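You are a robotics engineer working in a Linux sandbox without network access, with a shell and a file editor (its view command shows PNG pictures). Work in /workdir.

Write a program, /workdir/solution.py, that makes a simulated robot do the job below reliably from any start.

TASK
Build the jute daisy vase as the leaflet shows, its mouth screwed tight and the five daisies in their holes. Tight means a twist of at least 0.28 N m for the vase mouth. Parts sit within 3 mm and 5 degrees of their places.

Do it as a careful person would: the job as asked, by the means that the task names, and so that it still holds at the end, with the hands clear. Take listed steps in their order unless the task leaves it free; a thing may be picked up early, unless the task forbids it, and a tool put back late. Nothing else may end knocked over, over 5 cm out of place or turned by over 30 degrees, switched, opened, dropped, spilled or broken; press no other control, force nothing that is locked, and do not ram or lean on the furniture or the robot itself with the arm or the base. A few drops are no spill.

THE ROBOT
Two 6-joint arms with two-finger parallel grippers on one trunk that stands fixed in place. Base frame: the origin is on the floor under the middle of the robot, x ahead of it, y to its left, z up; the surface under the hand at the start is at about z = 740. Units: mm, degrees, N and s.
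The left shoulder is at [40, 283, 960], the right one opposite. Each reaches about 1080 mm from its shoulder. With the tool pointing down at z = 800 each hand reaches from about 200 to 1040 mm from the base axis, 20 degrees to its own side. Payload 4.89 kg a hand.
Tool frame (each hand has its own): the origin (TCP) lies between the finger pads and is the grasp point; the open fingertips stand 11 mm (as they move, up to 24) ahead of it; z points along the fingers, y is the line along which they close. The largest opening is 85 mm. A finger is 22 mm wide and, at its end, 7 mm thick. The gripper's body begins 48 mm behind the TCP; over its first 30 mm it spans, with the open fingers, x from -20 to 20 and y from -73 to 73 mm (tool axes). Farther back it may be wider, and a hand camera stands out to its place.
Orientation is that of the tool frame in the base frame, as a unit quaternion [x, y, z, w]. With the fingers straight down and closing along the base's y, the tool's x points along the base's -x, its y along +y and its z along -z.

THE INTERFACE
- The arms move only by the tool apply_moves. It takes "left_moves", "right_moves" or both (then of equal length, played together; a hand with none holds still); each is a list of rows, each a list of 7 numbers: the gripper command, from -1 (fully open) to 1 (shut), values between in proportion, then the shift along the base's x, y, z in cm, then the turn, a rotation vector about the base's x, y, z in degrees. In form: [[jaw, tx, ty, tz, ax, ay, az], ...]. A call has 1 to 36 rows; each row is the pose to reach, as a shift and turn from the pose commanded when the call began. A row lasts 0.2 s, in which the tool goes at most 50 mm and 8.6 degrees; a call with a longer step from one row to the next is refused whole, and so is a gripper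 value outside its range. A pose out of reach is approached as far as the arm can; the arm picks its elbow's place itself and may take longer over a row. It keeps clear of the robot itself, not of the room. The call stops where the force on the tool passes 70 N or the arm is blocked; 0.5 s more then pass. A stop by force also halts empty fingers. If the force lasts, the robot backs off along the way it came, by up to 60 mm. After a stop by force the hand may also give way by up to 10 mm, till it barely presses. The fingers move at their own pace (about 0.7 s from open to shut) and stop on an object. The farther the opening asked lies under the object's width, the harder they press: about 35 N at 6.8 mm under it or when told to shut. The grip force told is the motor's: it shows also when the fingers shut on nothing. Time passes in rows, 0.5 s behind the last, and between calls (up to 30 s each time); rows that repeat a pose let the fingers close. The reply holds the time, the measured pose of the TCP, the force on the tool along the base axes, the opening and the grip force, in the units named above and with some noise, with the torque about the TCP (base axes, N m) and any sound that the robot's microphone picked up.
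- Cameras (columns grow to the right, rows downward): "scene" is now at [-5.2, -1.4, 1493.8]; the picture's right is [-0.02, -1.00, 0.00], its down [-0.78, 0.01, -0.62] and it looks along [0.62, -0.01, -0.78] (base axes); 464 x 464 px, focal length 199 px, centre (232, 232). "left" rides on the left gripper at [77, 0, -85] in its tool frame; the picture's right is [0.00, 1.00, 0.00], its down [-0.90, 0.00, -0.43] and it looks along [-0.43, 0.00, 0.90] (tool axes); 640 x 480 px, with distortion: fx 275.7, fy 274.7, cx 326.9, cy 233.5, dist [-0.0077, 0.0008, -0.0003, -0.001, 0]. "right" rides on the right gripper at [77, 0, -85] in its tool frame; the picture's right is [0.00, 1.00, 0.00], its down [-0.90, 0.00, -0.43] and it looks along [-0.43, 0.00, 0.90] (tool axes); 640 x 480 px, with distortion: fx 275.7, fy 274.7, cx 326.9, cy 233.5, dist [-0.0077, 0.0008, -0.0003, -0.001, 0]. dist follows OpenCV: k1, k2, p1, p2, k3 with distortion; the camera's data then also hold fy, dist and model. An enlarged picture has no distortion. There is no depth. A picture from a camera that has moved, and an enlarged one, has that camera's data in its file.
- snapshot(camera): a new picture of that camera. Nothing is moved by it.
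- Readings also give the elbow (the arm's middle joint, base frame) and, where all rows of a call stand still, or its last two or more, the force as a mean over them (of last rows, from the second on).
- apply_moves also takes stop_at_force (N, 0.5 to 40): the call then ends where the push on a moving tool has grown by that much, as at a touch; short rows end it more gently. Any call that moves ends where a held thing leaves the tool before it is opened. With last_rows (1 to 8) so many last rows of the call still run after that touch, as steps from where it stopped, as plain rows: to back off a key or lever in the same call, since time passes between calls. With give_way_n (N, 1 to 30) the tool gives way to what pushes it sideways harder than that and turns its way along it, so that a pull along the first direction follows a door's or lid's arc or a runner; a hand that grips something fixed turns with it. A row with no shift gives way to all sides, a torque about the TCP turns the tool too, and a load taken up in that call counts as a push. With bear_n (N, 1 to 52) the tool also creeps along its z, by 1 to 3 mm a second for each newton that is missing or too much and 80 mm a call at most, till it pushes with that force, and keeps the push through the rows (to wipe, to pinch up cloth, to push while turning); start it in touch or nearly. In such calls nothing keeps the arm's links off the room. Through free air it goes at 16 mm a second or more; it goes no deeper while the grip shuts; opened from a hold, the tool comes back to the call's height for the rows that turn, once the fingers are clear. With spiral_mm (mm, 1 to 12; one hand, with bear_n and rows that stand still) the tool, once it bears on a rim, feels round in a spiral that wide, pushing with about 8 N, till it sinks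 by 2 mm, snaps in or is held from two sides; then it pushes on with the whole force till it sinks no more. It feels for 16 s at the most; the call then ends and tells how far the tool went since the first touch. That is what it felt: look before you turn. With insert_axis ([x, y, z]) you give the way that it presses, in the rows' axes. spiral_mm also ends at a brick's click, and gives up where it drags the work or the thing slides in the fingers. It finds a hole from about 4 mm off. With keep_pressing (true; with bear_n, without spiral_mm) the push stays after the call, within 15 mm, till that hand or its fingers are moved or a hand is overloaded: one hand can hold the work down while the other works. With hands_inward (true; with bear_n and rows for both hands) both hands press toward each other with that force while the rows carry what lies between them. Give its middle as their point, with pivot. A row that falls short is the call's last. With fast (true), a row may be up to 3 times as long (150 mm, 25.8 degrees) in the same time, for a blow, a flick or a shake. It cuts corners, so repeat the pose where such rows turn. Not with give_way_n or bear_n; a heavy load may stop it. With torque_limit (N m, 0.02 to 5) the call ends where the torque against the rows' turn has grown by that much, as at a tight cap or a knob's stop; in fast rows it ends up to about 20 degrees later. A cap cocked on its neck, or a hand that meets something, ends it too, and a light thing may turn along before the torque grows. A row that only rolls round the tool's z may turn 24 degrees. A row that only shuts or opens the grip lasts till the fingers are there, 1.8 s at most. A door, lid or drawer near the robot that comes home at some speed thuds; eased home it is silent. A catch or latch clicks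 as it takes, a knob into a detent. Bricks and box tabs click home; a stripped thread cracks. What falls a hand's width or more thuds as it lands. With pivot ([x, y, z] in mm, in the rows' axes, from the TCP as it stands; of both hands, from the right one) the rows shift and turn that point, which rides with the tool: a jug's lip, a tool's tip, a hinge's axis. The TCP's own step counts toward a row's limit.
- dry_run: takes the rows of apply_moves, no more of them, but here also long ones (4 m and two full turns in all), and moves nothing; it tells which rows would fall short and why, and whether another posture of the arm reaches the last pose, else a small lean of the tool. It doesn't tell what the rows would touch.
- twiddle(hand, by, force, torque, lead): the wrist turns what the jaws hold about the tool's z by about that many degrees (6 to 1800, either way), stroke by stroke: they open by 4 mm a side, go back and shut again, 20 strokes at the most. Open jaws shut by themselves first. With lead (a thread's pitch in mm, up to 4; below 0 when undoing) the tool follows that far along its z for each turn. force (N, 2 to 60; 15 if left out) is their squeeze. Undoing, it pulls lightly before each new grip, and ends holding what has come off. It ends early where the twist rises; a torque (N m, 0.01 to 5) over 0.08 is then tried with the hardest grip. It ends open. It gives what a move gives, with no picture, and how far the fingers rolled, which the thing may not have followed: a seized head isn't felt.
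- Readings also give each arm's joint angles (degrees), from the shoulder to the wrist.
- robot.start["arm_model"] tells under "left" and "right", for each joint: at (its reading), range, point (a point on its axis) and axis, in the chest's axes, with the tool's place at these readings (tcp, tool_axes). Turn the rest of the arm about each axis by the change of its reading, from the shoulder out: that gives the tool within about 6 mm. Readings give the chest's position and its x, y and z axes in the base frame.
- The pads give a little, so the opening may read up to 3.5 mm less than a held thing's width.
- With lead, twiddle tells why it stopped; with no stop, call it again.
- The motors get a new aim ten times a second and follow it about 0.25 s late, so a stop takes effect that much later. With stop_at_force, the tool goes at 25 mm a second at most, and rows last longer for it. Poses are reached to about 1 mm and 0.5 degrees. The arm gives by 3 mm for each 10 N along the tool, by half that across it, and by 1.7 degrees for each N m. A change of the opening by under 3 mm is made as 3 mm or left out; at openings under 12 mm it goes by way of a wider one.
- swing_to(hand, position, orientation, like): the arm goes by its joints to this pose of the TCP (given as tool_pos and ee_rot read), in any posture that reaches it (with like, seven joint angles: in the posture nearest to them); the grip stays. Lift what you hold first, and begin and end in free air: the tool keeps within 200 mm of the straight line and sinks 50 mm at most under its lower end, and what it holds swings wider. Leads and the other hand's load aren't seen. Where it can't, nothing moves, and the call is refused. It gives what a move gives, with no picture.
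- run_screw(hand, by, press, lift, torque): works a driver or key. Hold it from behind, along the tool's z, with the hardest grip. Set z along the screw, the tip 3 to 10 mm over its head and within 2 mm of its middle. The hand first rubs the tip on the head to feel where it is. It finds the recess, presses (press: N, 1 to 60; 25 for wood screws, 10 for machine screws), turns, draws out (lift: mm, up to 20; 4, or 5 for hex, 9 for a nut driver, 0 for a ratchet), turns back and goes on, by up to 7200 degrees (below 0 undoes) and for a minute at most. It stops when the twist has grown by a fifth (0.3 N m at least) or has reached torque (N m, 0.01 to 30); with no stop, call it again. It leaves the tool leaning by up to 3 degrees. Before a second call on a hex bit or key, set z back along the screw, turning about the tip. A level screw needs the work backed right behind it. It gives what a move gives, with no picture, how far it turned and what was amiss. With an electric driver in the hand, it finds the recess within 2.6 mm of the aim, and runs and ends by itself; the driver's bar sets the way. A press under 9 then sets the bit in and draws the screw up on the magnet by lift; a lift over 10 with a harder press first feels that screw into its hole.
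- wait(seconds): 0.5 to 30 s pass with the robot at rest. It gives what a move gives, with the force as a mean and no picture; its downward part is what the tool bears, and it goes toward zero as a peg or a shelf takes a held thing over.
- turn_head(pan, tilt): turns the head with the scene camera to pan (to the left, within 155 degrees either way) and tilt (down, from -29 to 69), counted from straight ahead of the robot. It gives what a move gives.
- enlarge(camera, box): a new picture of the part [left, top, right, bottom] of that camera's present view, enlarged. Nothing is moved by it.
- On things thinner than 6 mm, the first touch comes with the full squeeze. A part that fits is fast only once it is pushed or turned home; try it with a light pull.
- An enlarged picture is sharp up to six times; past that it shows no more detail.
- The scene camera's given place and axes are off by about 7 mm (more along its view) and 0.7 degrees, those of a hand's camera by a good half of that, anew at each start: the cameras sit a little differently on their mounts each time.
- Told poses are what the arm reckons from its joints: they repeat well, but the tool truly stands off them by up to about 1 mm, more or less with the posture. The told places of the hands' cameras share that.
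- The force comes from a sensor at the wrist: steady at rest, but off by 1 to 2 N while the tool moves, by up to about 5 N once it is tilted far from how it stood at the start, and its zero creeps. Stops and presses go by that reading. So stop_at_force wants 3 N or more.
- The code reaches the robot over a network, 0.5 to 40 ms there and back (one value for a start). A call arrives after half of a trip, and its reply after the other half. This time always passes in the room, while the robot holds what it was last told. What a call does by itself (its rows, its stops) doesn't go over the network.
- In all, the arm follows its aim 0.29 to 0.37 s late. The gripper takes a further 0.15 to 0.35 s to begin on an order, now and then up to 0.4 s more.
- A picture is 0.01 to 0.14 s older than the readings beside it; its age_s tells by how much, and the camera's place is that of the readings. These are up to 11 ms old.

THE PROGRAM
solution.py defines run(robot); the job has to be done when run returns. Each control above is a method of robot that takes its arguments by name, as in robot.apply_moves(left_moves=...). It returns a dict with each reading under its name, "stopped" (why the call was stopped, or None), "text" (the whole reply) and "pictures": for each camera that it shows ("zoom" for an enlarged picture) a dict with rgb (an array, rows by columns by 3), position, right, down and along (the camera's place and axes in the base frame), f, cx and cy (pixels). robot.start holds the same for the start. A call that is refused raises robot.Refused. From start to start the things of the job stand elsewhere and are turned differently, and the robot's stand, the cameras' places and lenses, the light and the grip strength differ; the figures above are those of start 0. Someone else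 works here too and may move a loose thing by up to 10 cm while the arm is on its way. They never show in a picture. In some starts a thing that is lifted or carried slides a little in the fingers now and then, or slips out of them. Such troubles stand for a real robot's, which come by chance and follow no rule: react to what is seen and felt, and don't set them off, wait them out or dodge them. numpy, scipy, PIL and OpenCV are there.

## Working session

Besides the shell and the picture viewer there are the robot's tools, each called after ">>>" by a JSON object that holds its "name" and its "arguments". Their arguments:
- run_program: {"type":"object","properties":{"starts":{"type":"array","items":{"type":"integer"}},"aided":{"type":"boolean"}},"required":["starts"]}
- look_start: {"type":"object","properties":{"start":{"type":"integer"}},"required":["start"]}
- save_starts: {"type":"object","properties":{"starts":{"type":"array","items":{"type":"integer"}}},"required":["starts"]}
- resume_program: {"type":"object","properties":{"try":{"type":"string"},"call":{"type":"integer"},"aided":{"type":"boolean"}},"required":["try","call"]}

Start 0 reads:
clock: 0.0
left_tool_pos: [517.2, 216.8, 1081.6]
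left_ee_rot: [0.0, 1.0, 0.0, 0.0]
left_ft_force: [0.0, 0.0, 0.0]
left_ft_torque: [0.0, 0.0, 0.0]
left_finger_gap: 85.2
left_grasp_force: 0.1
left_joint angles: [8.4, -0.7, 0.0, 99.7, 99.0, 90.0, 8.5]
left_elbow: [54.1, 414.3, 1384.9]
right_tool_pos: [696.1, -394.7, 1016.9]
right_ee_rot: [0.0, 1.0, 0.001, 0.001]
right_ft_force: [0.0, 0.0, 0.0]
right_ft_torque: [0.0, 0.0, 0.0]
right_finger_gap: 85.2
right_grasp_force: 0.1
right_joint angles: [-9.9, 19.7, 0.0, 85.3, 105.1, 89.9, -9.9]
right_elbow: [202.0, -438.0, 1359.9]
chest position: [0.0, -0.2, 960.0]
chest axes: [[1.0, 0.0, 0.0], [0.0, 1.0, 0.0], [0.0, 0.0, 1.0]]
head pan, tilt: [-1.0, 51.4]
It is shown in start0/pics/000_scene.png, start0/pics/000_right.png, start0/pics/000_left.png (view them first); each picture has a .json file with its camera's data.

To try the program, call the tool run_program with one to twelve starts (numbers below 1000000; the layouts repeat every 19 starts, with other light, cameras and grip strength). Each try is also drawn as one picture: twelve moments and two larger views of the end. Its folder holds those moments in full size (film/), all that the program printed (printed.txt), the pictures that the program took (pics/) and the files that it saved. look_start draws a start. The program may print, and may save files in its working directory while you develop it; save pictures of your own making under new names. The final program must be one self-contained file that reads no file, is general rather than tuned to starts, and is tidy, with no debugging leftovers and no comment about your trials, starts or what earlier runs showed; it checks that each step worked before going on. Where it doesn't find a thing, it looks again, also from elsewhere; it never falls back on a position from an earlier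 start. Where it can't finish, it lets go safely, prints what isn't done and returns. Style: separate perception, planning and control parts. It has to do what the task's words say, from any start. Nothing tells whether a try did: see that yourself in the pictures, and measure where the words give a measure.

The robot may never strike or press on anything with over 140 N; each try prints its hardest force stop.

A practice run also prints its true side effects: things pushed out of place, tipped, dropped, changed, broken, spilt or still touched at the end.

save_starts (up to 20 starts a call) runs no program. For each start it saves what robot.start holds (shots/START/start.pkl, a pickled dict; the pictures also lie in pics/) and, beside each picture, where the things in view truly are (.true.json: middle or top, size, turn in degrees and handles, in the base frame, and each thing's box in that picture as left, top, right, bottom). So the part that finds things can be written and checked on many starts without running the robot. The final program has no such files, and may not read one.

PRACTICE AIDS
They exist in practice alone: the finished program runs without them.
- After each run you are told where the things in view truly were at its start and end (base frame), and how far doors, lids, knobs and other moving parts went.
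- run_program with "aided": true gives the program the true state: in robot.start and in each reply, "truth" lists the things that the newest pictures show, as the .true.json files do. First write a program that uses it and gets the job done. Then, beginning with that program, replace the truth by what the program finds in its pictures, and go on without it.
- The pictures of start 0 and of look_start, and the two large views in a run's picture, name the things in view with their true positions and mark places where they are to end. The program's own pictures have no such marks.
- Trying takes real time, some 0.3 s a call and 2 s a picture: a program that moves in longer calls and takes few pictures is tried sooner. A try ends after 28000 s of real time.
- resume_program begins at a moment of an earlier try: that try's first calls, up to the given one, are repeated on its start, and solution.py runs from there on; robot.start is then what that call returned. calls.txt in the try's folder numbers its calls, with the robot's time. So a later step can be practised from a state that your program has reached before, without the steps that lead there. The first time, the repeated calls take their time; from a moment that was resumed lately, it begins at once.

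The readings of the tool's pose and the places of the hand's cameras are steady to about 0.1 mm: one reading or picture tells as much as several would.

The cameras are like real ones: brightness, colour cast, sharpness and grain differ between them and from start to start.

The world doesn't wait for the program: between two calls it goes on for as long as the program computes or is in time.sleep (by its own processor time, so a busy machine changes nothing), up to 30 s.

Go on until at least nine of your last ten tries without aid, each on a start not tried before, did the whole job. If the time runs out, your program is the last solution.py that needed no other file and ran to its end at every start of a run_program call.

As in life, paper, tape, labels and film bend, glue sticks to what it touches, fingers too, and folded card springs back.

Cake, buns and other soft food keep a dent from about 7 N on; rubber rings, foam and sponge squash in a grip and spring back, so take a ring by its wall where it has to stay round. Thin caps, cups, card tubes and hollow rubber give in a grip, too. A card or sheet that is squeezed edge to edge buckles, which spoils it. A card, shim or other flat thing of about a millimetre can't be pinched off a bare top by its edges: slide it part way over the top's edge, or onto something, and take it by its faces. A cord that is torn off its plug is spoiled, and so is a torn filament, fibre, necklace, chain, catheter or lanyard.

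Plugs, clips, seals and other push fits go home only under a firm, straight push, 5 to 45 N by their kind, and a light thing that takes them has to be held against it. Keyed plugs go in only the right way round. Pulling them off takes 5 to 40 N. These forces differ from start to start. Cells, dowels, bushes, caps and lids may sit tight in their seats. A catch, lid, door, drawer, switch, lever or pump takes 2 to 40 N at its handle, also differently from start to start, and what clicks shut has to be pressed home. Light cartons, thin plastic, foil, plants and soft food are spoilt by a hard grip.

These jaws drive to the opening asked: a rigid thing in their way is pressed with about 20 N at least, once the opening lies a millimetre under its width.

```bash
cd /workdir; ls -laR . | head -50; cat start0/pics/*.json; nproc; python3 -c "import cv2, numpy, scipy; print(cv2.__version__, numpy.__version__, scipy.__version__)"
```

```text
.:
total 16
drwxr-xr-x  4 agent agent 4096 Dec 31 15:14 .
drwxr-xr-x 22 root  root  4096 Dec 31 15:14 ..
drwxr-xr-x  2 agent agent 4096 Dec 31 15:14 pics
drwxr-xr-x  3 agent agent 4096 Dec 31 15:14 start0

./pics:
total 8
drwxr-xr-x 2 agent agent 4096 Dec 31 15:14 .
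drwxr-xr-x 4 agent agent 4096 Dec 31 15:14 ..

./start0:
total 12
drwxr-xr-x 3 agent agent 4096 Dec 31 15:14 .
drwxr-xr-x 4 agent agent 4096 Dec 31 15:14 ..
drwxr-xr-x 2 agent agent 4096 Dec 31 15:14 pics

./start0/pics:
total 1108
drwxr-xr-x 2 agent agent   4096 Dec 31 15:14 .
drwxr-xr-x 3 agent agent   4096 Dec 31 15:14 ..
-rw-r--r-- 1 agent agent    268 Jan  1  1970 000_left.json
-rw-r--r-- 1 agent agent 428958 Jan  1  1970 000_left.png
-rw-r--r-- 1 agent agent    274 Jan  1  1970 000_right.json
-rw-r--r-- 1 agent agent 355636 Jan  1  1970 000_right.png
-rw-r--r-- 1 agent agent    195 Jan  1  1970 000_scene.json
-rw-r--r-- 1 agent agent 327568 Jan  1  1970 000_scene.png
{"position": [440.8, 216.8, 1165.8], "right": [-0.0009, 1.0, -0.0004], "down": [0.902, 0.001, 0.4316], "along": [0.4316, -0.0, -0.902], "f": 275.7, "cx": 326.9, "cy": 233.5, "fy": 274.7, "dist": [-0.0077, 0.0008, -0.0003, -0.001, 0], "model": "radial", "age_s": 0.033}{"position": [619.6, -395.2, 1101.1], "right": [-0.0003, 1.0, 0.0011], "down": [0.9012, -0.0002, 0.4332], "along": [0.4332, 0.0011, -0.9012], "f": 275.7, "cx": 326.9, "cy": 233.5, "fy": 274.7, "dist": [-0.0077, 0.0008, -0.0003, -0.001, 0], "model": "radial", "age_s": 0.048}{"position": [-5.2, -1.4, 1493.8], "right": [-0.0172, -0.9999, 0.0], "down": [-0.7817, 0.0135, -0.6235], "along": [0.6234, -0.0107, -0.7818], "f": 199.4, "cx": 232.0, "cy": 232.0, "age_s": 0.034}2
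4.12.0 2.3.5 1.16.1
```

View /workdir/start0/pics/000_scene.png

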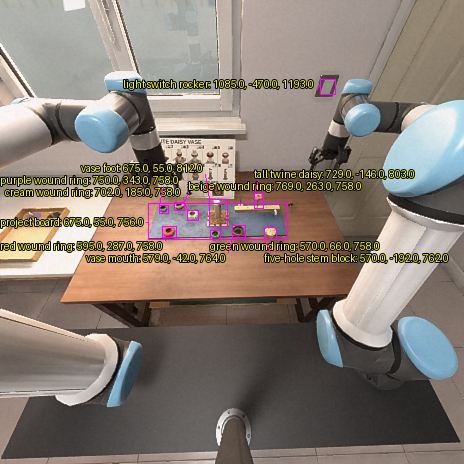

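View /workdir/start0/pics/000_right.png

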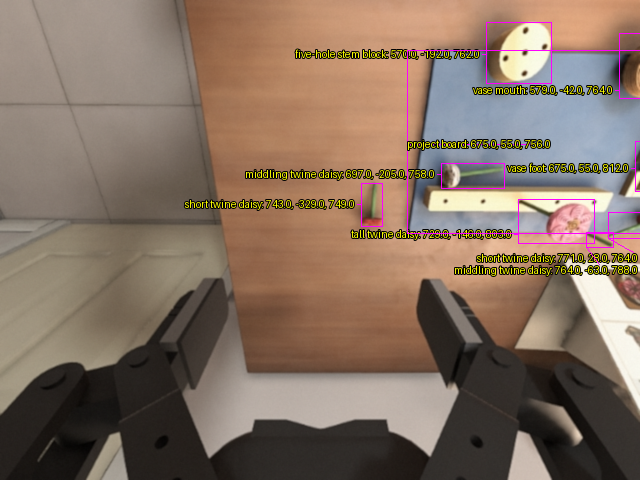

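View /workdir/start0/pics/000_left.png

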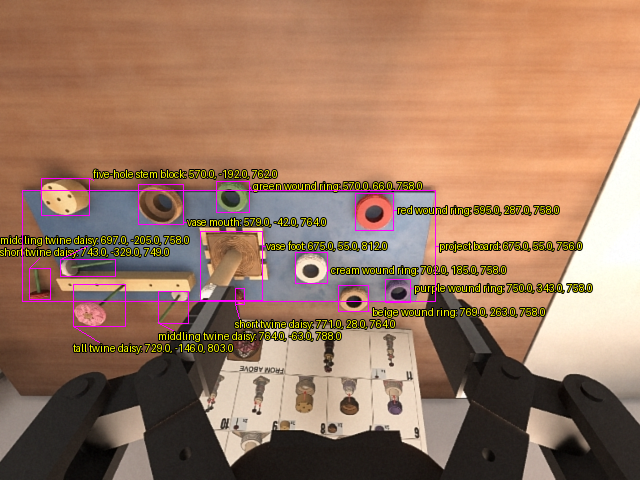

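>>> {"name": "save_starts", "arguments": {"starts": [0,1,2,3,4,5,6,7,8,9,10,11,12,13,14,15,16,17,18]}}

```text
shots/0: start.pkl, pics/000_scene.true.json, pics/000_right.true.json, pics/000_left.true.json
shots/1: start.pkl, pics/000_scene.true.json, pics/000_right.true.json, pics/000_left.true.json
shots/2: start.pkl, pics/000_scene.true.json, pics/000_right.true.json, pics/000_left.true.json
shots/3: start.pkl, pics/000_scene.true.json, pics/000_right.true.json, pics/000_left.true.json
shots/4: start.pkl, pics/000_scene.true.json, pics/000_right.true.json, pics/000_left.true.json
shots/5: start.pkl, pics/000_scene.true.json, pics/000_right.true.json, pics/000_left.true.json
shots/6: start.pkl, pics/000_scene.true.json, pics/000_right.true.json, pics/000_left.true.json
shots/7: start.pkl, pics/000_scene.true.json, pics/000_right.true.json, pics/000_left.true.json
shots/8: start.pkl, pics/000_scene.true.json, pics/000_right.true.json, pics/000_left.true.json
shots/9: start.pkl, pics/000_scene.true.json, pics/000_right.true.json, pics/000_left.true.json
shots/10: start.pkl, pics/000_scene.true.json, pics/000_right.true.json, pics/000_left.true.json
shots/11: start.pkl, pics/000_scene.true.json, pics/000_right.true.json, pics/000_left.true.json
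shots/12: start.pkl, pics/000_scene.true.json, pics/000_right.true.json, pics/000_left.true.json
shots/13: start.pkl, pics/000_scene.true.json, pics/000_right.true.json, pics/000_left.true.json
shots/14: start.pkl, pics/000_scene.true.json, pics/000_right.true.json, pics/000_left.true.json
shots/15: start.pkl, pics/000_scene.true.json, pics/000_right.true.json, pics/000_left.true.json
shots/16: start.pkl, pics/000_scene.true.json, pics/000_right.true.json, pics/000_left.true.json
shots/17: start.pkl, pics/000_scene.true.json, pics/000_right.true.json, pics/000_left.true.json
shots/18: start.pkl, pics/000_scene.true.json, pics/000_right.true.json, pics/000_left.true.json
```

>>> {"name": "look_start", "arguments": {"start": 1}}

```text
clock: 0.0
left_tool_pos: [526.8, 324.7, 1068.4]
left_ee_rot: [0.0, 1.0, 0.0, 0.0]
left_ft_force: [0.0, 0.0, 0.0]
left_ft_torque: [0.0, 0.0, 0.0]
left_finger_gap: 85.1
left_grasp_force: 0.1
left_joint angles: [-4.8, -3.7, 0.0, 104.5, 100.8, 90.0, -4.8]
left_elbow: [33.0, 410.9, 1383.9]
right_tool_pos: [697.8, -295.6, 1022.2]
right_ee_rot: [-0.001, 1.0, 0.0, 0.0]
right_ft_force: [0.0, 0.0, 0.0]
right_ft_torque: [0.0, 0.0, 0.0]
right_finger_gap: 85.1
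right_grasp_force: 0.1
right_joint angles: [-0.9, 21.3, 0.0, 82.2, 103.6, 90.0, -0.9]
right_elbow: [214.9, -415.3, 1356.0]
chest position: [0.2, 0.0, 960.0]
chest axes: [[1.0, 0.0004, 0.0], [-0.0004, 1.0, 0.0], [0.0, 0.0, 1.0]]
head pan, tilt: [1.4, 44.8]
pictures: runs/002_start1/pics/000_scene.png, runs/002_start1/pics/000_right.png, runs/002_start1/pics/000_left.png
```

```bash
cd /workdir; cat shots/0/pics/000_scene.true.json; echo; cat shots/0/pics/000_left.true.json; echo; python3 -c "
import pickle
d=pickle.load(open('shots/0/start.pkl','rb'))
for k,v in d.items():
    if k!='pictures': print(k, repr(v)[:3000])
print(d['pictures']['left'].keys())
"
```

```text
{"time_s": 0.0, "things": [{"name": "green wound ring", "centre": [570.0, 66.0, 758.0], "size": [47.0, 47.0, 19.0], "yaw": -9.0, "tilt": 0, "foot_top_z": [749.0, 768.0], "box": [210, 230, 220, 239]}, {"name": "cream wound ring", "centre": [702.0, 185.0, 758.0], "size": [55.0, 55.0, 19.0], "yaw": 89.0, "tilt": 0, "foot_top_z": [749.0, 768.0], "box": [187, 210, 198, 220]}, {"name": "red wound ring", "centre": [595.0, 287.0, 758.0], "size": [59.0, 59.0, 19.0], "yaw": -134.0, "tilt": 0, "foot_top_z": [749.0, 768.0], "box": [162, 226, 176, 237]}, {"name": "beige wound ring", "centre": [769.0, 263.0, 758.0], "size": [52.0, 52.0, 19.0], "yaw": -133.0, "tilt": 0, "foot_top_z": [749.0, 768.0], "box": [174, 202, 184, 210]}, {"name": "purple wound ring", "centre": [750.0, 343.0, 758.0], "size": [43.0, 43.0, 19.0], "yaw": -89.0, "tilt": 0, "foot_top_z": [749.0, 768.0], "box": [159, 205, 168, 213]}, {"name": "five-hole stem block", "centre": [570.0, -192.0, 762.0], "size": [50.0, 50.0, 26.0], "yaw": -164.0, "tilt": 0, "foot_top_z": [749.0, 775.0], "box": [264, 227, 276, 239]}, {"name": "short twine daisy", "centre": [743.0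, -329.0, 749.0], "size": [29.0, 29.0, 57.0], "yaw": 133.0, "tilt": 75, "foot_top_z": [725.0, 773.0]}, {"name": "short twine daisy", "centre": [771.0, 28.0, 764.0], "size": [29.0, 29.0, 57.0], "yaw": -154.0, "tilt": 90, "foot_top_z": [745.0, 782.0]}, {"name": "middling twine daisy", "centre": [764.0, -63.0, 788.0], "size": [29.0, 29.0, 79.0], "yaw": -104.0, "tilt": 180, "foot_top_z": [749.0, 828.0]}, {"name": "middling twine daisy", "centre": [697.0, -205.0, 758.0], "size": [29.0, 29.0, 79.0], "yaw": 3.0, "tilt": 80, "foot_top_z": [734.0, 781.0]}, {"name": "tall twine daisy", "centre": [729.0, -146.0, 803.0], "size": [42.0, 42.0, 103.0], "yaw": -90.0, "tilt": 2, "foot_top_z": [750.0, 855.0], "box": [254, 193, 263, 208]}, {"name": "vase mouth", "centre": [579.0, -42.0, 764.0], "size": [60.0, 60.0, 30.0], "yaw": 10.0, "tilt": 0, "foot_top_z": [749.0, 779.0], "box": [232, 225, 245, 237]}, {"name": "vase foot", "centre": [675.0, 55.0, 812.0], "size": [84.0, 84.0, 126.0], "yaw": -90.0, "tilt": 0, "foot_top_z": [749.0, 875.0], "box": [209, 199, 227, 226]}, {"name": "project board", "centre": [675.0, 55.0, 756.0], "size": [660.0, 220.0, 33.0], "yaw": -90.0, "tilt": 0, "foot_top_z": [740.0, 773.0], "box": [148, 203, 287, 239]}, {"name": "light switch rocker", "centre": [1085.0, -470.0, 1193.0], "handles": [[1085.0, -470.0, 1173.0]], "moves": "turns", "axis": [0.0, -1.0, 0.0], "pivot": [1086.0, -470.0, 1193.0], "now": 7.0, "shut_open": [-7.0, 7.0], "box": [320, 79, 335, 94]}]}
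{"time_s": 0.0, "things": [{"name": "green wound ring", "centre": [570.0, 66.0, 758.0], "size": [47.0, 47.0, 19.0], "yaw": -9.0, "tilt": 0, "foot_top_z": [749.0, 768.0], "box": [216, 181, 249, 212]}, {"name": "cream wound ring", "centre": [702.0, 185.0, 758.0], "size": [55.0, 55.0, 19.0], "yaw": 89.0, "tilt": 0, "foot_top_z": [749.0, 768.0], "box": [295, 252, 327, 283]}, {"name": "red wound ring", "centre": [595.0, 287.0, 758.0], "size": [59.0, 59.0, 19.0], "yaw": -134.0, "tilt": 0, "foot_top_z": [749.0, 768.0], "box": [355, 193, 393, 230]}, {"name": "beige wound ring", "centre": [769.0, 263.0, 758.0], "size": [52.0, 52.0, 19.0], "yaw": -133.0, "tilt": 0, "foot_top_z": [749.0, 768.0], "box": [338, 285, 368, 311]}, {"name": "purple wound ring", "centre": [750.0, 343.0, 758.0], "size": [43.0, 43.0, 19.0], "yaw": -89.0, "tilt": 0, "foot_top_z": [749.0, 768.0], "box": [385, 279, 410, 302]}, {"name": "five-hole stem block", "centre": [570.0, -192.0, 762.0], "size": [50.0, 50.0, 26.0], "yaw": -164.0, "tilt": 0, "foot_top_z": [749.0, 775.0], "box": [41, 178, 89, 215]}, {"name": "short twine daisy", "centre": [743.0, -329.0, 749.0], "size": [29.0, 29.0, 57.0], "yaw": 133.0, "tilt": 75, "foot_top_z": [725.0, 773.0], "box": [29, 268, 50, 299]}, {"name": "short twine daisy", "centre": [771.0, 28.0, 764.0], "size": [29.0, 29.0, 57.0], "yaw": -154.0, "tilt": 90, "foot_top_z": [745.0, 782.0], "box": [235, 288, 244, 304]}, {"name": "middling twine daisy", "centre": [764.0, -63.0, 788.0], "size": [29.0, 29.0, 79.0], "yaw": -104.0, "tilt": 180, "foot_top_z": [749.0, 828.0], "box": [158, 291, 188, 323]}, {"name": "middling twine daisy", "centre": [697.0, -205.0, 758.0], "size": [29.0, 29.0, 79.0], "yaw": 3.0, "tilt": 80, "foot_top_z": [734.0, 781.0], "box": [60, 259, 115, 276]}, {"name":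 "tall twine daisy", "centre": [729.0, -146.0, 803.0], "size": [42.0, 42.0, 103.0], "yaw": -90.0, "tilt": 2, "foot_top_z": [750.0, 855.0], "box": [73, 284, 125, 326]}, {"name": "vase mouth", "centre": [579.0, -42.0, 764.0], "size": [60.0, 60.0, 30.0], "yaw": 10.0, "tilt": 0, "foot_top_z": [749.0, 779.0], "box": [138, 184, 183, 224]}, {"name": "vase foot", "centre": [675.0, 55.0, 812.0], "size": [84.0, 84.0, 126.0], "yaw": -90.0, "tilt": 0, "foot_top_z": [749.0, 875.0], "box": [200, 231, 262, 300]}, {"name": "project board", "centre": [675.0, 55.0, 756.0], "size": [660.0, 220.0, 33.0], "yaw": -90.0, "tilt": 0, "foot_top_z": [740.0, 773.0], "box": [22, 190, 435, 301]}, {"name": "light switch rocker", "centre": [1085.0, -470.0, 1193.0], "handles": [[1085.0, -470.0, 1173.0]], "moves": "turns", "axis": [0.0, -1.0, 0.0], "pivot": [1086.0, -470.0, 1193.0], "now": 7.0, "shut_open": [-7.0, 7.0]}]}
stopped None
text 'clock: 0.0\nleft_tool_pos: [517.2, 216.8, 1081.6]\nleft_ee_rot: [0.0, 1.0, 0.0, 0.0]\nleft_ft_force: [0.0, 0.0, 0.0]\nleft_ft_torque: [0.0, 0.0, 0.0]\nleft_finger_gap: 85.2\nleft_grasp_force: 0.1\nleft_joint angles: [8.4, -0.7, 0.0, 99.7, 99.0, 90.0, 8.5]\nleft_elbow: [54.1, 414.3, 1384.9]\nright_tool_pos: [696.1, -394.7, 1016.9]\nright_ee_rot: [0.0, 1.0, 0.001, 0.001]\nright_ft_force: [0.0, 0.0, 0.0]\nright_ft_torque: [0.0, 0.0, 0.0]\nright_finger_gap: 85.2\nright_grasp_force: 0.1\nright_joint angles: [-9.9, 19.7, 0.0, 85.3, 105.1, 89.9, -9.9]\nright_elbow: [202.0, -438.0, 1359.9]\nchest position: [0.0, -0.2, 960.0]\nchest axes: [[1.0, 0.0, 0.0], [0.0, 1.0, 0.0], [0.0, 0.0, 1.0]]\nhead pan, tilt: [-1.0, 51.4]'
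clock 0.0
left_tool_pos [517.2, 216.8, 1081.6]
left_ee_rot [0.0, 1.0, 0.0, 0.0]
left_ft_force [0.0, 0.0, 0.0]
left_ft_torque [0.0, 0.0, 0.0]
left_finger_gap 85.2
left_grasp_force 0.1
left_joint angles [8.4, -0.7, 0.0, 99.7, 99.0, 90.0, 8.5]
left_elbow [54.1, 414.3, 1384.9]
right_tool_pos [696.1, -394.7, 1016.9]
right_ee_rot [0.0, 1.0, 0.001, 0.001]
right_ft_force [0.0, 0.0, 0.0]
right_ft_torque [0.0, 0.0, 0.0]
right_finger_gap 85.2
right_grasp_force 0.1
right_joint angles [-9.9, 19.7, 0.0, 85.3, 105.1, 89.9, -9.9]
right_elbow [202.0, -438.0, 1359.9]
chest position [0.0, -0.2, 960.0]
chest axes [[1.0, 0.0, 0.0], [0.0, 1.0, 0.0], [0.0, 0.0, 1.0]]
head pan, tilt [-1.0, 51.4]
arm_model {'left': {'at': [8.45, -0.7, 0.0, 99.69, 99.02, 90.01, 8.45], 'range': [[-170.0, 170.0], [-95.0, 112.0], [0.0, 0.0], [2.0, 164.0], [-66.0, 273.0], [-170.0, 170.0], [-175.0, 175.0]], 'point': [[60.0, 420.0, 0.0], [39.7, 283.5, 0.0], [39.7, 283.5, 0.0], [53.9, 413.8, 425.0], [436.8, 357.0, 363.7], [418.2, 231.3, 363.7], [517.2, 216.7, 263.8]], 'axis': [[0.0, 0.0, -1.0], [0.1469, 0.9892, 0.0], [0.0, 0.0, 0.0], [0.1469, 0.9892, 0.0], [-0.1469, -0.9892, 0.0], [0.9892, -0.1469, 0.0006], [-0.0006, -0.0001, 1.0]], 'slides': [False, False, False, False, False, False, False], 'tcp': [517.2, 216.7, 121.7], 'tool_axes': [[-1.0, 0.0, -0.0006], [-0.0001, 1.0, 0.0001], [0.0006, 0.0001, -1.0]]}, 'right': {'at': [-9.95, 19.67, 0.0, 85.32, 105.11, 89.87, -9.92], 'range': [[-170.0, 170.0], [-95.0, 112.0], [0.0, 0.0], [2.0, 164.0], [-66.0, 273.0], [-170.0, 170.0], [-175.0, 175.0]], 'point': [[60.0, -420.0, 0.0], [83.8, -284.1, 0.0], [83.8, -284.1, 0.0], [202.1, -437.8, 400.2], [575.1, -503.2, 298.8], [597.0, -378.1, 298.8], [695.8, -395.2, 199.0]], 'axis': [[0.0, 0.0, 1.0], [0.1727, 0.985, 0.0], [0.0, 0.0, 0.0],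 [0.1727, 0.985, 0.0], [-0.1727, -0.985, 0.0], [-0.985, 0.1727, -0.0021], [0.0025, 0.0019, -1.0]], 'slides': [False, False, False, False, False, False, False], 'tcp': [696.1, -394.9, 57.0], 'tool_axes': [[-1.0, 0.0005, -0.0025], [0.0005, 1.0, 0.0019], [0.0025, 0.0019, -1.0]]}}
dict_keys(['position', 'right', 'down', 'along', 'f', 'cx', 'cy', 'fy', 'dist', 'model', 'age_s', 'rgb'])
```

View /workdir/runs/002_start1/pics/000_scene.png

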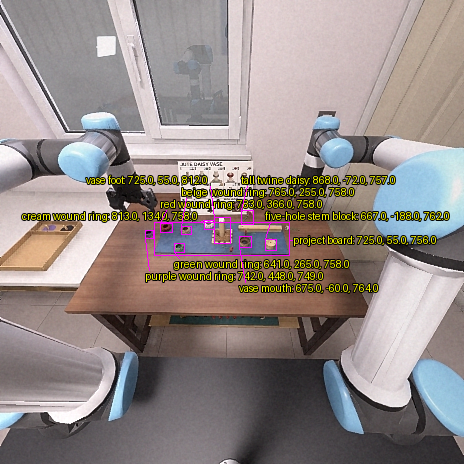

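View /workdir/runs/002_start1/pics/000_left.png

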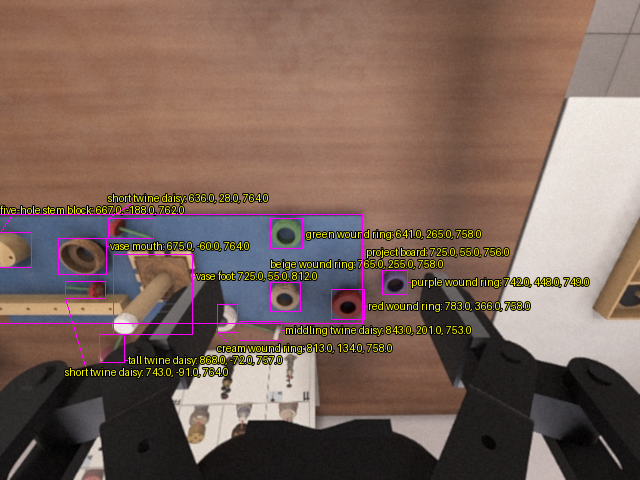

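```bash
cd /workdir; cat > lst.py <<'E'
import json,pickle,sys
for s in range(19):
    th={}
    for c in ('scene','left','right'):
        for t in json.load(open(f'shots/{s}/pics/000_{c}.true.json'))['things']:
            th[(t['name'],tuple(t['centre']))]=t
    d=pickle.load(open(f'shots/{s}/start.pkl','rb'))
    print('=== start',s,d['left_tool_pos'],d['right_tool_pos'],d['chest position'],d['head pan, tilt'])
    for k,t in th.items():
        if 'size' in t: print('  ',t['name'][:22].ljust(22),[int(v) for v in t['centre']],[int(v) for v in t['size']],t['yaw'],t['tilt'])
        else: print('  ',t['name'],t['centre'])
E
python3 lst.py
```

```text
=== start 0 [517.2, 216.8, 1081.6] [696.1, -394.7, 1016.9] [0.0, -0.2, 960.0] [-1.0, 51.4]
   green wound ring       [570, 66, 758] [47, 47, 19] -9.0 0
   cream wound ring       [702, 185, 758] [55, 55, 19] 89.0 0
   red wound ring         [595, 287, 758] [59, 59, 19] -134.0 0
   beige wound ring       [769, 263, 758] [52, 52, 19] -133.0 0
   purple wound ring      [750, 343, 758] [43, 43, 19] -89.0 0
   five-hole stem block   [570, -192, 762] [50, 50, 26] -164.0 0
   short twine daisy      [743, -329, 749] [29, 29, 57] 133.0 75
   short twine daisy      [771, 28, 764] [29, 29, 57] -154.0 90
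   middling twine daisy   [764, -63, 788] [29, 29, 79] -104.0 180
   middling twine daisy   [697, -205, 758] [29, 29, 79] 3.0 80
   tall twine daisy       [729, -146, 803] [42, 42, 103] -90.0 2
   vase mouth             [579, -42, 764] [60, 60, 30] 10.0 0
   vase foot              [675, 55, 812] [84, 84, 126] -90.0 0
   project board          [675, 55, 756] [660, 220, 33] -90.0 0
   light switch rocker [1085.0, -470.0, 1193.0]
=== start 1 [526.8, 324.7, 1068.4] [697.8, -295.6, 1022.2] [0.2, 0.0, 960.0] [1.4, 44.8]
   green wound ring       [641, 265, 758] [47, 47, 19] 101.0 0
   cream wound ring       [813, 134, 758] [55, 55, 19] -165.0 0
   red wound ring         [783, 366, 758] [59, 59, 19] -129.0 0
   beige wound ring       [765, 255, 758] [52, 52, 19] -90.0 0
   purple wound ring      [742, 448, 749] [43, 43, 19] -175.0 0
   five-hole stem block   [667, -188, 762] [50, 50, 26] -23.0 0
   short twine daisy      [636, 28, 764] [29, 29, 57] -21.0 90
   short twine daisy      [743, -91, 764] [29, 29, 57] 175.0 90
   middling twine daisy   [843, 201, 753] [29, 29, 79] 161.0 87
   middling twine daisy   [791, -330, 749] [29, 29, 79] 178.0 80
   tall twine daisy       [868, -72, 757] [42, 42, 103] -132.0 84
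   vase mouth             [675, -60, 764] [60, 60, 30] -90.0 0
   vase foot              [725, 55, 812] [84, 84, 126] -90.0 0
   project board          [725, 55, 756] [660, 220, 33] -90.0 0
=== start 2 [564.7, 207.0, 1060.3] [614.3, -268.4, 1019.7] [-0.1, -0.1, 960.1] [1.5, 34.5]
   green wound ring       [674, 236, 758] [47, 47, 19] -16.0 0
   cream wound ring       [875, 95, 758] [55, 55, 19] 83.0 0
   red wound ring         [747, 358, 758] [59, 59, 19] -23.0 0
   beige wound ring       [775, 245, 758] [52, 52, 19] -170.0 0
   purple wound ring      [725, 165, 758] [43, 43, 19] -90.0 0
   five-hole stem block   [675, 88, 762] [50, 50, 26] 49.0 0
   short twine daisy      [732, -45, 764] [29, 29, 57] 26.0 90
   short twine daisy      [860, 172, 764] [29, 29, 57] 151.0 90
   middling twine daisy   [770, -122, 758] [29, 29, 79] -169.0 80
   middling twine daisy   [863, -312, 753] [29, 29, 79] 166.0 74
   tall twine daisy       [921, -127, 752] [42, 42, 103] -36.0 79
   vase mouth             [794, -285, 761] [60, 60, 30] -2.0 21
   vase foot              [775, 55, 812] [84, 84, 126] -90.0 0
   project board          [775, 55, 756] [660, 220, 33] -90.0 0
=== start 3 [576.5, 167.8, 1112.2] [587.6, -422.2, 1049.3] [-0.2, -0.1, 959.8] [-11.5, 56.6]
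   green wound ring       [524, 130, 758] [47, 47, 19] 74.0 0
   cream wound ring       [608, -154, 758] [55, 55, 19] 27.0 0
   red wound ring         [633, 239, 758] [59, 59, 19] -136.0 0
   beige wound ring       [665, 155, 758] [52, 52, 19] -90.0 0
   purple wound ring      [718, 228, 758] [43, 43, 19] 87.0 0
   five-hole stem block   [616, -281, 762] [50, 50, 26] -68.0 0
   short twine daisy      [543, -238, 764] [29, 29, 57] 95.0 90
   short twine daisy      [768, -18, 749] [29, 29, 57] -85.0 75
   middling twine daisy   [767, -90, 779] [29, 29, 79] -102.0 180
   middling twine daisy   [709, -398, 749] [29, 29, 79] 72.0 80
   tall twine daisy       [729, -94, 761] [42, 42, 103] -171.0 79
   vase mouth             [619, -433, 755] [60, 60, 30] -71.0 0
   vase foot              [625, -45, 812] [84, 84, 126] -90.0 0
   project board          [625, -45, 756] [660, 220, 33] -90.0 0
=== start 4 [580.1, 243.3, 1063.3] [595.3, -208.6, 1097.5] [-0.1, -0.1, 960.0] [8.8, 39.0]
   green wound ring       [660, 381, 758] [47, 47, 19] -33.0 0
   cream wound ring       [720, 201, 758] [55, 55, 19] 122.0 0
   red wound ring         [547, 319, 758] [59, 59, 19] -69.0 0
   beige wound ring       [665, 305, 758] [52, 52, 19] -90.0 0
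   purple wound ring      [538, 172, 758] [43, 43, 19] -121.0 0
   five-hole stem block   [617, -251, 757] [50, 50, 26] -102.0 10
   short twine daisy      [737, -193, 754] [29, 29, 57] 127.0 64
   short twine daisy      [771, 221, 768] [29, 29, 57] -101.0 180
   middling twine daisy   [759, 28, 753] [29, 29, 79] -137.0 88
   middling twine daisy   [698, -280, 749] [29, 29, 79] -85.0 80
   tall twine daisy       [623, -18, 761] [42, 42, 103] 19.0 79
   vase mouth             [555, 1, 764] [60, 60, 30] 115.0 0
   vase foot              [625, 105, 812] [84, 84, 126] -90.0 0
   project board          [625, 105, 756] [660, 220, 33] -90.0 0
   vase leaflet           [907, 67, 873] [420, 193, 265] -95.0 0
=== start 5 [599.7, 362.2, 1111.1] [543.4, -136.4, 1092.0] [0.0, -0.1, 959.9] [1.6, 43.8]
   green wound ring       [734, 354, 758] [47, 47, 19] -56.0 0
   cream wound ring       [866, 245, 758] [55, 55, 19] 167.0 0
   red wound ring         [868, 388, 758] [59, 59, 19] -5.0 0
   purple wound ring      [749, 212, 758] [43, 43, 19] 171.0 0
   five-hole stem block   [897, -180, 759] [50, 50, 26] 11.0 16
   short twine daisy      [671, 148, 764] [29, 29, 57] 121.0 90
   short twine daisy      [797, -99, 764] [29, 29, 57] -170.0 90
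   middling twine daisy   [870, 54, 755] [29, 29, 79] -99.0 76
   middling twine daisy   [796, -271, 749] [29, 29, 79] 31.0 80
   tall twine daisy       [913, -92, 752] [42, 42, 103] -38.0 79
   vase mouth             [666, 17, 764] [60, 60, 30] 63.0 0
=== start 6 [542.7, 393.3, 1019.7] [608.4, -79.9, 1055.7] [-0.2, 0.0, 960.0] [6.7, 46.9]
   green wound ring       [750, 433, 758] [47, 47, 19] 76.0 0
   cream wound ring       [710, 248, 758] [55, 55, 19] 170.0 0
   red wound ring         [570, 224, 758] [59, 59, 19] -81.0 0
   beige wound ring       [666, 338, 758] [52, 52, 19] 12.0 0
   purple wound ring      [578, 305, 758] [43, 43, 19] 88.0 0
   five-hole stem block   [603, -93, 762] [50, 50, 26] -83.0 0
   short twine daisy      [691, -135, 764] [29, 29, 57] -154.0 90
   short twine daisy      [693, 68, 764] [29, 29, 57] -14.0 90
   middling twine daisy   [787, 60, 754] [29, 29, 79] -152.0 72
   middling twine daisy   [590, 100, 758] [29, 29, 79] -166.0 80
   tall twine daisy       [786, 185, 757] [42, 42, 103] -19.0 73
   vase mouth             [558, -15, 762] [60, 60, 30] -90.0 25
   vase foot              [675, 155, 812] [84, 84, 126] -90.0 0
   project board          [675, 155, 756] [660, 220, 33] -90.0 0
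=== start 7 [515.5, 220.1, 1029.9] [583.7, -283.4, 1098.6] [0.1, 0.1, 959.9] [2.6, 48.4]
   green wound ring       [678, 147, 758] [47, 47, 19] 21.0 0
   cream wound ring       [756, 94, 758] [55, 55, 19] -4.0 0
   red wound ring         [734, 319, 758] [59, 59, 19] -132.0 0
   beige wound ring       [789, 184, 758] [52, 52, 19] -172.0 0
   purple wound ring      [632, 64, 758] [43, 43, 19] 2.0 0
   five-hole stem block   [641, -215, 762] [50, 50, 26] 116.0 0
   short twine daisy      [837, -407, 768] [29, 29, 57] -25.0 180
   short twine daisy      [825, 35, 755] [29, 29, 57] -121.0 69
   middling twine daisy   [811, -95, 758] [29, 29, 79] 162.0 80
   middling twine daisy   [845, -275, 753] [29, 29, 79] 37.0 87
   tall twine daisy       [755, -212, 774] [42, 42, 103] -107.0 95
   vase mouth             [642, -113, 764] [60, 60, 30] -113.0 0
   vase foot              [725, 5, 812] [84, 84, 126] -90.0 0
   project board          [725, 5, 756] [660, 220, 33] -90.0 0
=== start 8 [497.3, 258.5, 1088.4] [678.6, -282.6, 1013.0] [0.1, -0.1, 960.1] [9.3, 42.2]
   green wound ring       [667, 287, 758] [47, 47, 19] -69.0 0
   cream wound ring       [814, 211, 758] [55, 55, 19] -135.0 0
   red wound ring         [786, 423, 758] [59, 59, 19] 171.0 0
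   beige wound ring       [866, 303, 758] [52, 52, 19] -19.0 0
   purple wound ring      [736, 213, 758] [43, 43, 19] -90.0 0
   five-hole stem block   [658, -141, 760] [50, 50, 26] 164.0 18
   short twine daisy      [832, -308, 768] [29, 29, 57] 30.0 180
   short twine daisy      [923, -29, 749] [29, 29, 57] 153.0 75
   middling twine daisy   [784, -94, 758] [29, 29, 79] 8.0 80
   middling twine daisy   [781, -211, 756] [29, 29, 79] 154.0 76
   tall twine daisy       [886, 91, 757] [42, 42, 103] -76.0 73
   vase mouth             [740, -2, 764] [60, 60, 30] -63.0 0
   vase foot              [775, 105, 812] [84, 84, 126] -90.0 0
=== start 9 [622.2, 282.4, 1062.7] [562.1, -254.9, 1025.2] [0.2, 0.1, 960.0] [7.8, 57.4]
   green wound ring       [620, 245, 758] [47, 47, 19] -90.0 0
   cream wound ring       [743, 167, 758] [55, 55, 19] -30.0 0
   red wound ring         [678, 347, 758] [59, 59, 19] -159.0 0
   beige wound ring       [715, 255, 758] [52, 52, 19] -90.0 0
   purple wound ring      [579, 40, 758] [43, 43, 19] -111.0 0
   five-hole stem block   [554, -159, 759] [50, 50, 26] 103.0 16
   short twine daisy      [785, -211, 764] [29, 29, 57] -114.0 90
   short twine daisy      [760, 56, 764] [29, 29, 57] 179.0 90
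   middling twine daisy   [703, -137, 758] [29, 29, 79] -4.0 80
   middling twine daisy   [664, -206, 758] [29, 29, 79] 76.0 80
   tall twine daisy       [780, -36, 761] [42, 42, 103] 178.0 79
   vase mouth             [575, -47, 764] [60, 60, 30] -134.0 0
   vase foot              [675, 55, 812] [84, 84, 126] -90.0 0
   project board          [675, 55, 756] [660, 220, 33] -90.0 0
=== start 10 [561.4, 278.0, 1069.4] [533.6, -172.3, 1077.7] [0.0, -0.1, 960.0] [7.7, 33.7]
   green wound ring       [727, 379, 758] [47, 47, 19] -177.0 0
   cream wound ring       [790, 163, 758] [55, 55, 19] 44.0 0
   red wound ring         [800, 332, 758] [59, 59, 19] 86.0 0
   beige wound ring       [787, 251, 758] [52, 52, 19] -63.0 0
   purple wound ring      [640, 219, 758] [43, 43, 19] -34.0 0
   five-hole stem block   [637, 100, 762] [50, 50, 26] -7.0 0
   short twine daisy      [878, -289, 768] [29, 29, 57] 151.0 180
   middling twine daisy   [837, -35, 754] [29, 29, 79] -20.0 72
   middling twine daisy   [823, -200, 758] [29, 29, 79] 173.0 80
   tall twine daisy       [831, -131, 757] [42, 42, 103] 32.0 84
   vase mouth             [675, -60, 764] [60, 60, 30] -90.0 0
   vase foot              [725, 55, 812] [84, 84, 126] -90.0 0
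   project board          [725, 55, 756] [660, 220, 33] -90.0 0
=== start 11 [559.3, 263.2, 1021.8] [514.1, -222.4, 1092.1] [0.0, 0.2, 959.8] [4.8, 39.9]
   green wound ring       [533, 236, 758] [47, 47, 19] 87.0 0
   cream wound ring       [714, 156, 758] [55, 55, 19] 47.0 0
   red wound ring         [652, 360, 758] [59, 59, 19] -133.0 0
   beige wound ring       [665, 255, 758] [52, 52, 19] -90.0 0
   purple wound ring      [575, 165, 758] [43, 43, 19] -90.0 0
   five-hole stem block   [572, -195, 762] [50, 50, 26] -111.0 0
   short twine daisy      [524, -202, 756] [29, 29, 57] -162.0 71
   short twine daisy      [731, 228, 764] [29, 29, 57] -156.0 90
   middling twine daisy   [636, -21, 758] [29, 29, 79] -97.0 80
   middling twine daisy   [672, -302, 749] [29, 29, 79] 98.0 80
   tall twine daisy       [728, -54, 761] [42, 42, 103] -176.0 79
   vase mouth             [523, -70, 764] [60, 60, 30] 73.0 0
   vase foot              [625, 55, 812] [84, 84, 126] -90.0 0
   project board          [625, 55, 756] [660, 220, 33] -90.0 0
   vase leaflet           [909, 88, 873] [420, 193, 265] -91.0 0
=== start 12 [662.4, 310.0, 1083.4] [535.1, -165.9, 1054.1] [0.1, 0.2, 959.9] [-2.1, 40.2]
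   green wound ring       [639, 297, 758] [47, 47, 19] -55.0 0
   cream wound ring       [728, 212, 758] [55, 55, 19] 23.0 0
   red wound ring         [798, 358, 758] [59, 59, 19] -48.0 0
   beige wound ring       [814, 248, 758] [52, 52, 19] 14.0 0
   purple wound ring      [626, 112, 758] [43, 43, 19] 114.0 0
   five-hole stem block   [606, -130, 760] [50, 50, 26] 55.0 17
   short twine daisy      [724, -170, 764] [29, 29, 57] -82.0 90
   short twine daisy      [757, 4, 764] [29, 29, 57] -177.0 90
   middling twine daisy   [840, 55, 753] [29, 29, 79] 44.0 88
   middling twine daisy   [836, -151, 753] [29, 29, 79] 126.0 87
   tall twine daisy       [763, -74, 775] [42, 42, 103] -79.0 96
   vase mouth             [746, -243, 760] [60, 60, 30] -62.0 15
   vase foot              [725, 105, 812] [84, 84, 126] -90.0 0
   project board          [725, 105, 756] [660, 220, 33] -90.0 0
   vase leaflet           [974, 105, 873] [420, 193, 265] -90.0 0
=== start 13 [550.0, 439.0, 1118.8] [550.8, -103.9, 1061.9] [0.1, -0.1, 960.0] [6.0, 44.9]
   green wound ring       [741, 506, 754] [47, 47, 19] 124.0 12
   cream wound ring       [825, 265, 758] [55, 55, 19] -90.0 0
   red wound ring         [824, 439, 758] [59, 59, 19] -73.0 0
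   beige wound ring       [835, 356, 758] [52, 52, 19] -7.0 0
   purple wound ring      [690, 250, 758] [43, 43, 19] -39.0 0
   five-hole stem block   [774, -151, 762] [50, 50, 26] -77.0 0
   short twine daisy      [686, 145, 764] [29, 29, 57] -65.0 90
   short twine daisy      [882, 39, 764] [29, 29, 57] -66.0 90
   middling twine daisy   [790, 5, 758] [29, 29, 79] -171.0 80
   middling twine daisy   [843, -238, 749] [29, 29, 79] -100.0 80
   tall twine daisy       [901, 203, 757] [42, 42, 103] -152.0 84
   vase mouth             [653, 49, 761] [60, 60, 30] -102.0 19
   vase foot              [775, 155, 812] [84, 84, 126] -90.0 0
=== start 14 [545.7, 127.1, 1111.1] [596.8, -323.5, 1093.9] [0.0, 0.1, 960.0] [3.8, 43.4]
   green wound ring       [681, 135, 758] [47, 47, 19] -155.0 0
   cream wound ring       [819, 86, 758] [55, 55, 19] -101.0 0
   red wound ring         [694, 255, 758] [59, 59, 19] 145.0 0
   beige wound ring       [825, -16, 758] [52, 52, 19] 8.0 0
   purple wound ring      [801, 258, 758] [43, 43, 19] -23.0 0
   five-hole stem block   [629, -146, 762] [50, 50, 26] -115.0 0
   short twine daisy      [725, -350, 763] [29, 29, 57] -147.0 90
   short twine daisy      [779, -149, 780] [29, 29, 57] -90.0 1
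   middling twine daisy   [723, -140, 758] [29, 29, 79] -39.0 80
   middling twine daisy   [830, -379, 753] [29, 29, 79] -13.0 87
   tall twine daisy       [779, -245, 803] [42, 42, 103] -90.0 2
   vase mouth             [635, -34, 764] [60, 60, 30] -84.0 0
   vase foot              [725, -45, 812] [84, 84, 126] -90.0 0
=== start 15 [539.2, 154.3, 1046.3] [662.5, -305.3, 1099.0] [-0.1, -0.0, 960.0] [0.1, 47.1]
   green wound ring       [616, 108, 758] [47, 47, 19] 1.0 0
   cream wound ring       [824, 82, 758] [55, 55, 19] 15.0 0
   red wound ring         [604, 293, 756] [59, 59, 19] 91.0 13
   beige wound ring       [765, 255, 758] [52, 52, 19] -90.0 0
   purple wound ring      [792, 326, 758] [43, 43, 19] -124.0 0
   five-hole stem block   [661, -192, 762] [50, 50, 26] 94.0 0
   short twine daisy      [706, -288, 753] [29, 29, 57] -6.0 64
   short twine daisy      [780, -50, 779] [29, 29, 57] -90.0 0
   middling twine daisy   [834, -60, 753] [29, 29, 79] 136.0 87
   middling twine daisy   [783, -284, 753] [29, 29, 79] -53.0 87
   tall twine daisy       [751, -157, 774] [42, 42, 103] -116.0 95
   vase mouth             [682, -42, 764] [60, 60, 30] 169.0 0
   vase foot              [725, 55, 812] [84, 84, 126] -90.0 0
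   project board          [725, 55, 756] [660, 220, 33] -90.0 0
=== start 16 [521.1, 206.1, 1055.4] [628.5, -270.9, 1077.3] [0.0, -0.1, 960.0] [-3.3, 49.0]
   green wound ring       [677, 307, 758] [47, 47, 19] 123.0 0
   cream wound ring       [679, 92, 758] [55, 55, 19] -102.0 0
   red wound ring         [585, 275, 758] [59, 59, 19] -90.0 0
   beige wound ring       [665, 205, 758] [52, 52, 19] -90.0 0
   purple wound ring      [530, 123, 758] [43, 43, 19] 110.0 0
   five-hole stem block   [569, -175, 762] [50, 50, 26] 84.0 0
   short twine daisy      [734, -285, 754] [29, 29, 57] 147.0 64
   short twine daisy      [734, -20, 754] [29, 29, 57] 60.0 90
   middling twine daisy   [667, -74, 758] [29, 29, 79] 134.0 80
   middling twine daisy   [661, -336, 753] [29, 29, 79] 45.0 87
   tall twine daisy       [740, -129, 757] [42, 42, 103] -159.0 73
   vase mouth             [551, -89, 764] [60, 60, 30] -176.0 0
   vase foot              [625, 5, 812] [84, 84, 126] -90.0 0
   project board          [625, 5, 756] [660, 220, 33] -90.0 0
=== start 17 [593.4, 334.6, 1030.3] [547.2, -122.0, 1014.1] [0.2, -0.0, 960.0] [2.9, 54.7]
   green wound ring       [648, 350, 758] [47, 47, 19] -29.0 0
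   cream wound ring       [764, 263, 758] [55, 55, 19] -15.0 0
   red wound ring         [731, 481, 758] [59, 59, 19] -90.0 0
   beige wound ring       [765, 355, 758] [52, 52, 19] -90.0 0
   purple wound ring      [645, 267, 758] [43, 43, 19] -168.0 0
   five-hole stem block   [637, -100, 762] [50, 50, 26] -12.0 0
   short twine daisy      [743, -233, 749] [29, 29, 57] -119.0 75
   short twine daisy      [825, -22, 764] [29, 29, 57] -14.0 90
   middling twine daisy   [810, 99, 758] [29, 29, 79] -171.0 80
   middling twine daisy   [748, -108, 758] [29, 29, 79] -180.0 80
   tall twine daisy       [731, -43, 761] [42, 42, 103] 178.0 79
   vase mouth             [675, 40, 764] [60, 60, 30] -90.0 0
   vase foot              [725, 155, 812] [84, 84, 126] -90.0 0
   project board          [725, 155, 756] [660, 220, 33] -90.0 0
=== start 18 [566.2, 201.0, 1052.9] [523.8, -198.7, 1064.9] [0.1, -0.2, 959.9] [2.0, 45.0]
   green wound ring       [743, 142, 758] [47, 47, 19] 25.0 0
   cream wound ring       [876, 218, 758] [55, 55, 19] 92.0 0
   red wound ring         [675, 273, 758] [59, 59, 19] 123.0 0
   beige wound ring       [865, 89, 758] [52, 52, 19] 86.0 0
   purple wound ring      [684, 24, 758] [43, 43, 19] 73.0 0
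   five-hole stem block   [739, -145, 762] [50, 50, 26] 148.0 0
   short twine daisy      [873, -261, 764] [29, 29, 57] -169.0 90
   short twine daisy      [875, 15, 756] [29, 29, 57] 36.0 70
   middling twine daisy   [898, -66, 754] [29, 29, 79] -65.0 72
   middling twine daisy   [667, -200, 754] [29, 29, 79] 101.0 72
   tall twine daisy       [799, -43, 761] [42, 42, 103] 128.0 79
   vase mouth             [725, -60, 764] [60, 60, 30] -90.0 0
   vase foot              [775, 55, 812] [84, 84, 126] -90.0 0
   project board          [775, 55, 756] [660, 220, 33] -90.0 0
```

```bash
cd /workdir; cat > solution.py <<'E'
import numpy as np, cv2
from scipy.spatial.transform import Rotation as R
def run(robot):
    s=robot.start
    print(robot.start.get('truth'))
    r=robot.apply_moves(left_moves=[[-1,0,4*i,0,0,0,0] for i in range(1,7)])
    print(r['text'], r['pictures'].keys())
    r=robot.enlarge(camera='scene',box=[150,120,250,220]); print(r['text']); print({k:(v if k!='rgb' else v.shape) for k,v in r['pictures']['zoom'].items()})
    r=robot.enlarge(camera='scene',box=[160,130,240,190]);print({k:(v if k!='rgb' else v.shape) for k,v in r['pictures']['zoom'].items()})
    r=robot.enlarge(camera='scene',box=[140,180,300,260]);print({k:(v if k!='rgb' else v.shape) for k,v in r['pictures']['zoom'].items()})
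    # hand camera looking ahead at leaflet
    Rm=R.from_euler('y',-50,degrees=True)*R.from_quat([0,1,0,0])
    r=robot.swing_to(hand='left',position=[720,100,1000],orientation=list(Rm.as_quat())); print(r['text'])
    r=robot.snapshot(camera='left')
    Rm=R.from_euler('y',-90,degrees=True)*R.from_euler('z',180,degrees=True)*R.from_quat([0,1,0,0])
    r=robot.swing_to(hand='left',position=[720,100,950],orientation=list(Rm.as_quat())); print(r['text'])
    r=robot.snapshot(camera='left')
E
```

```text
(no output)
```

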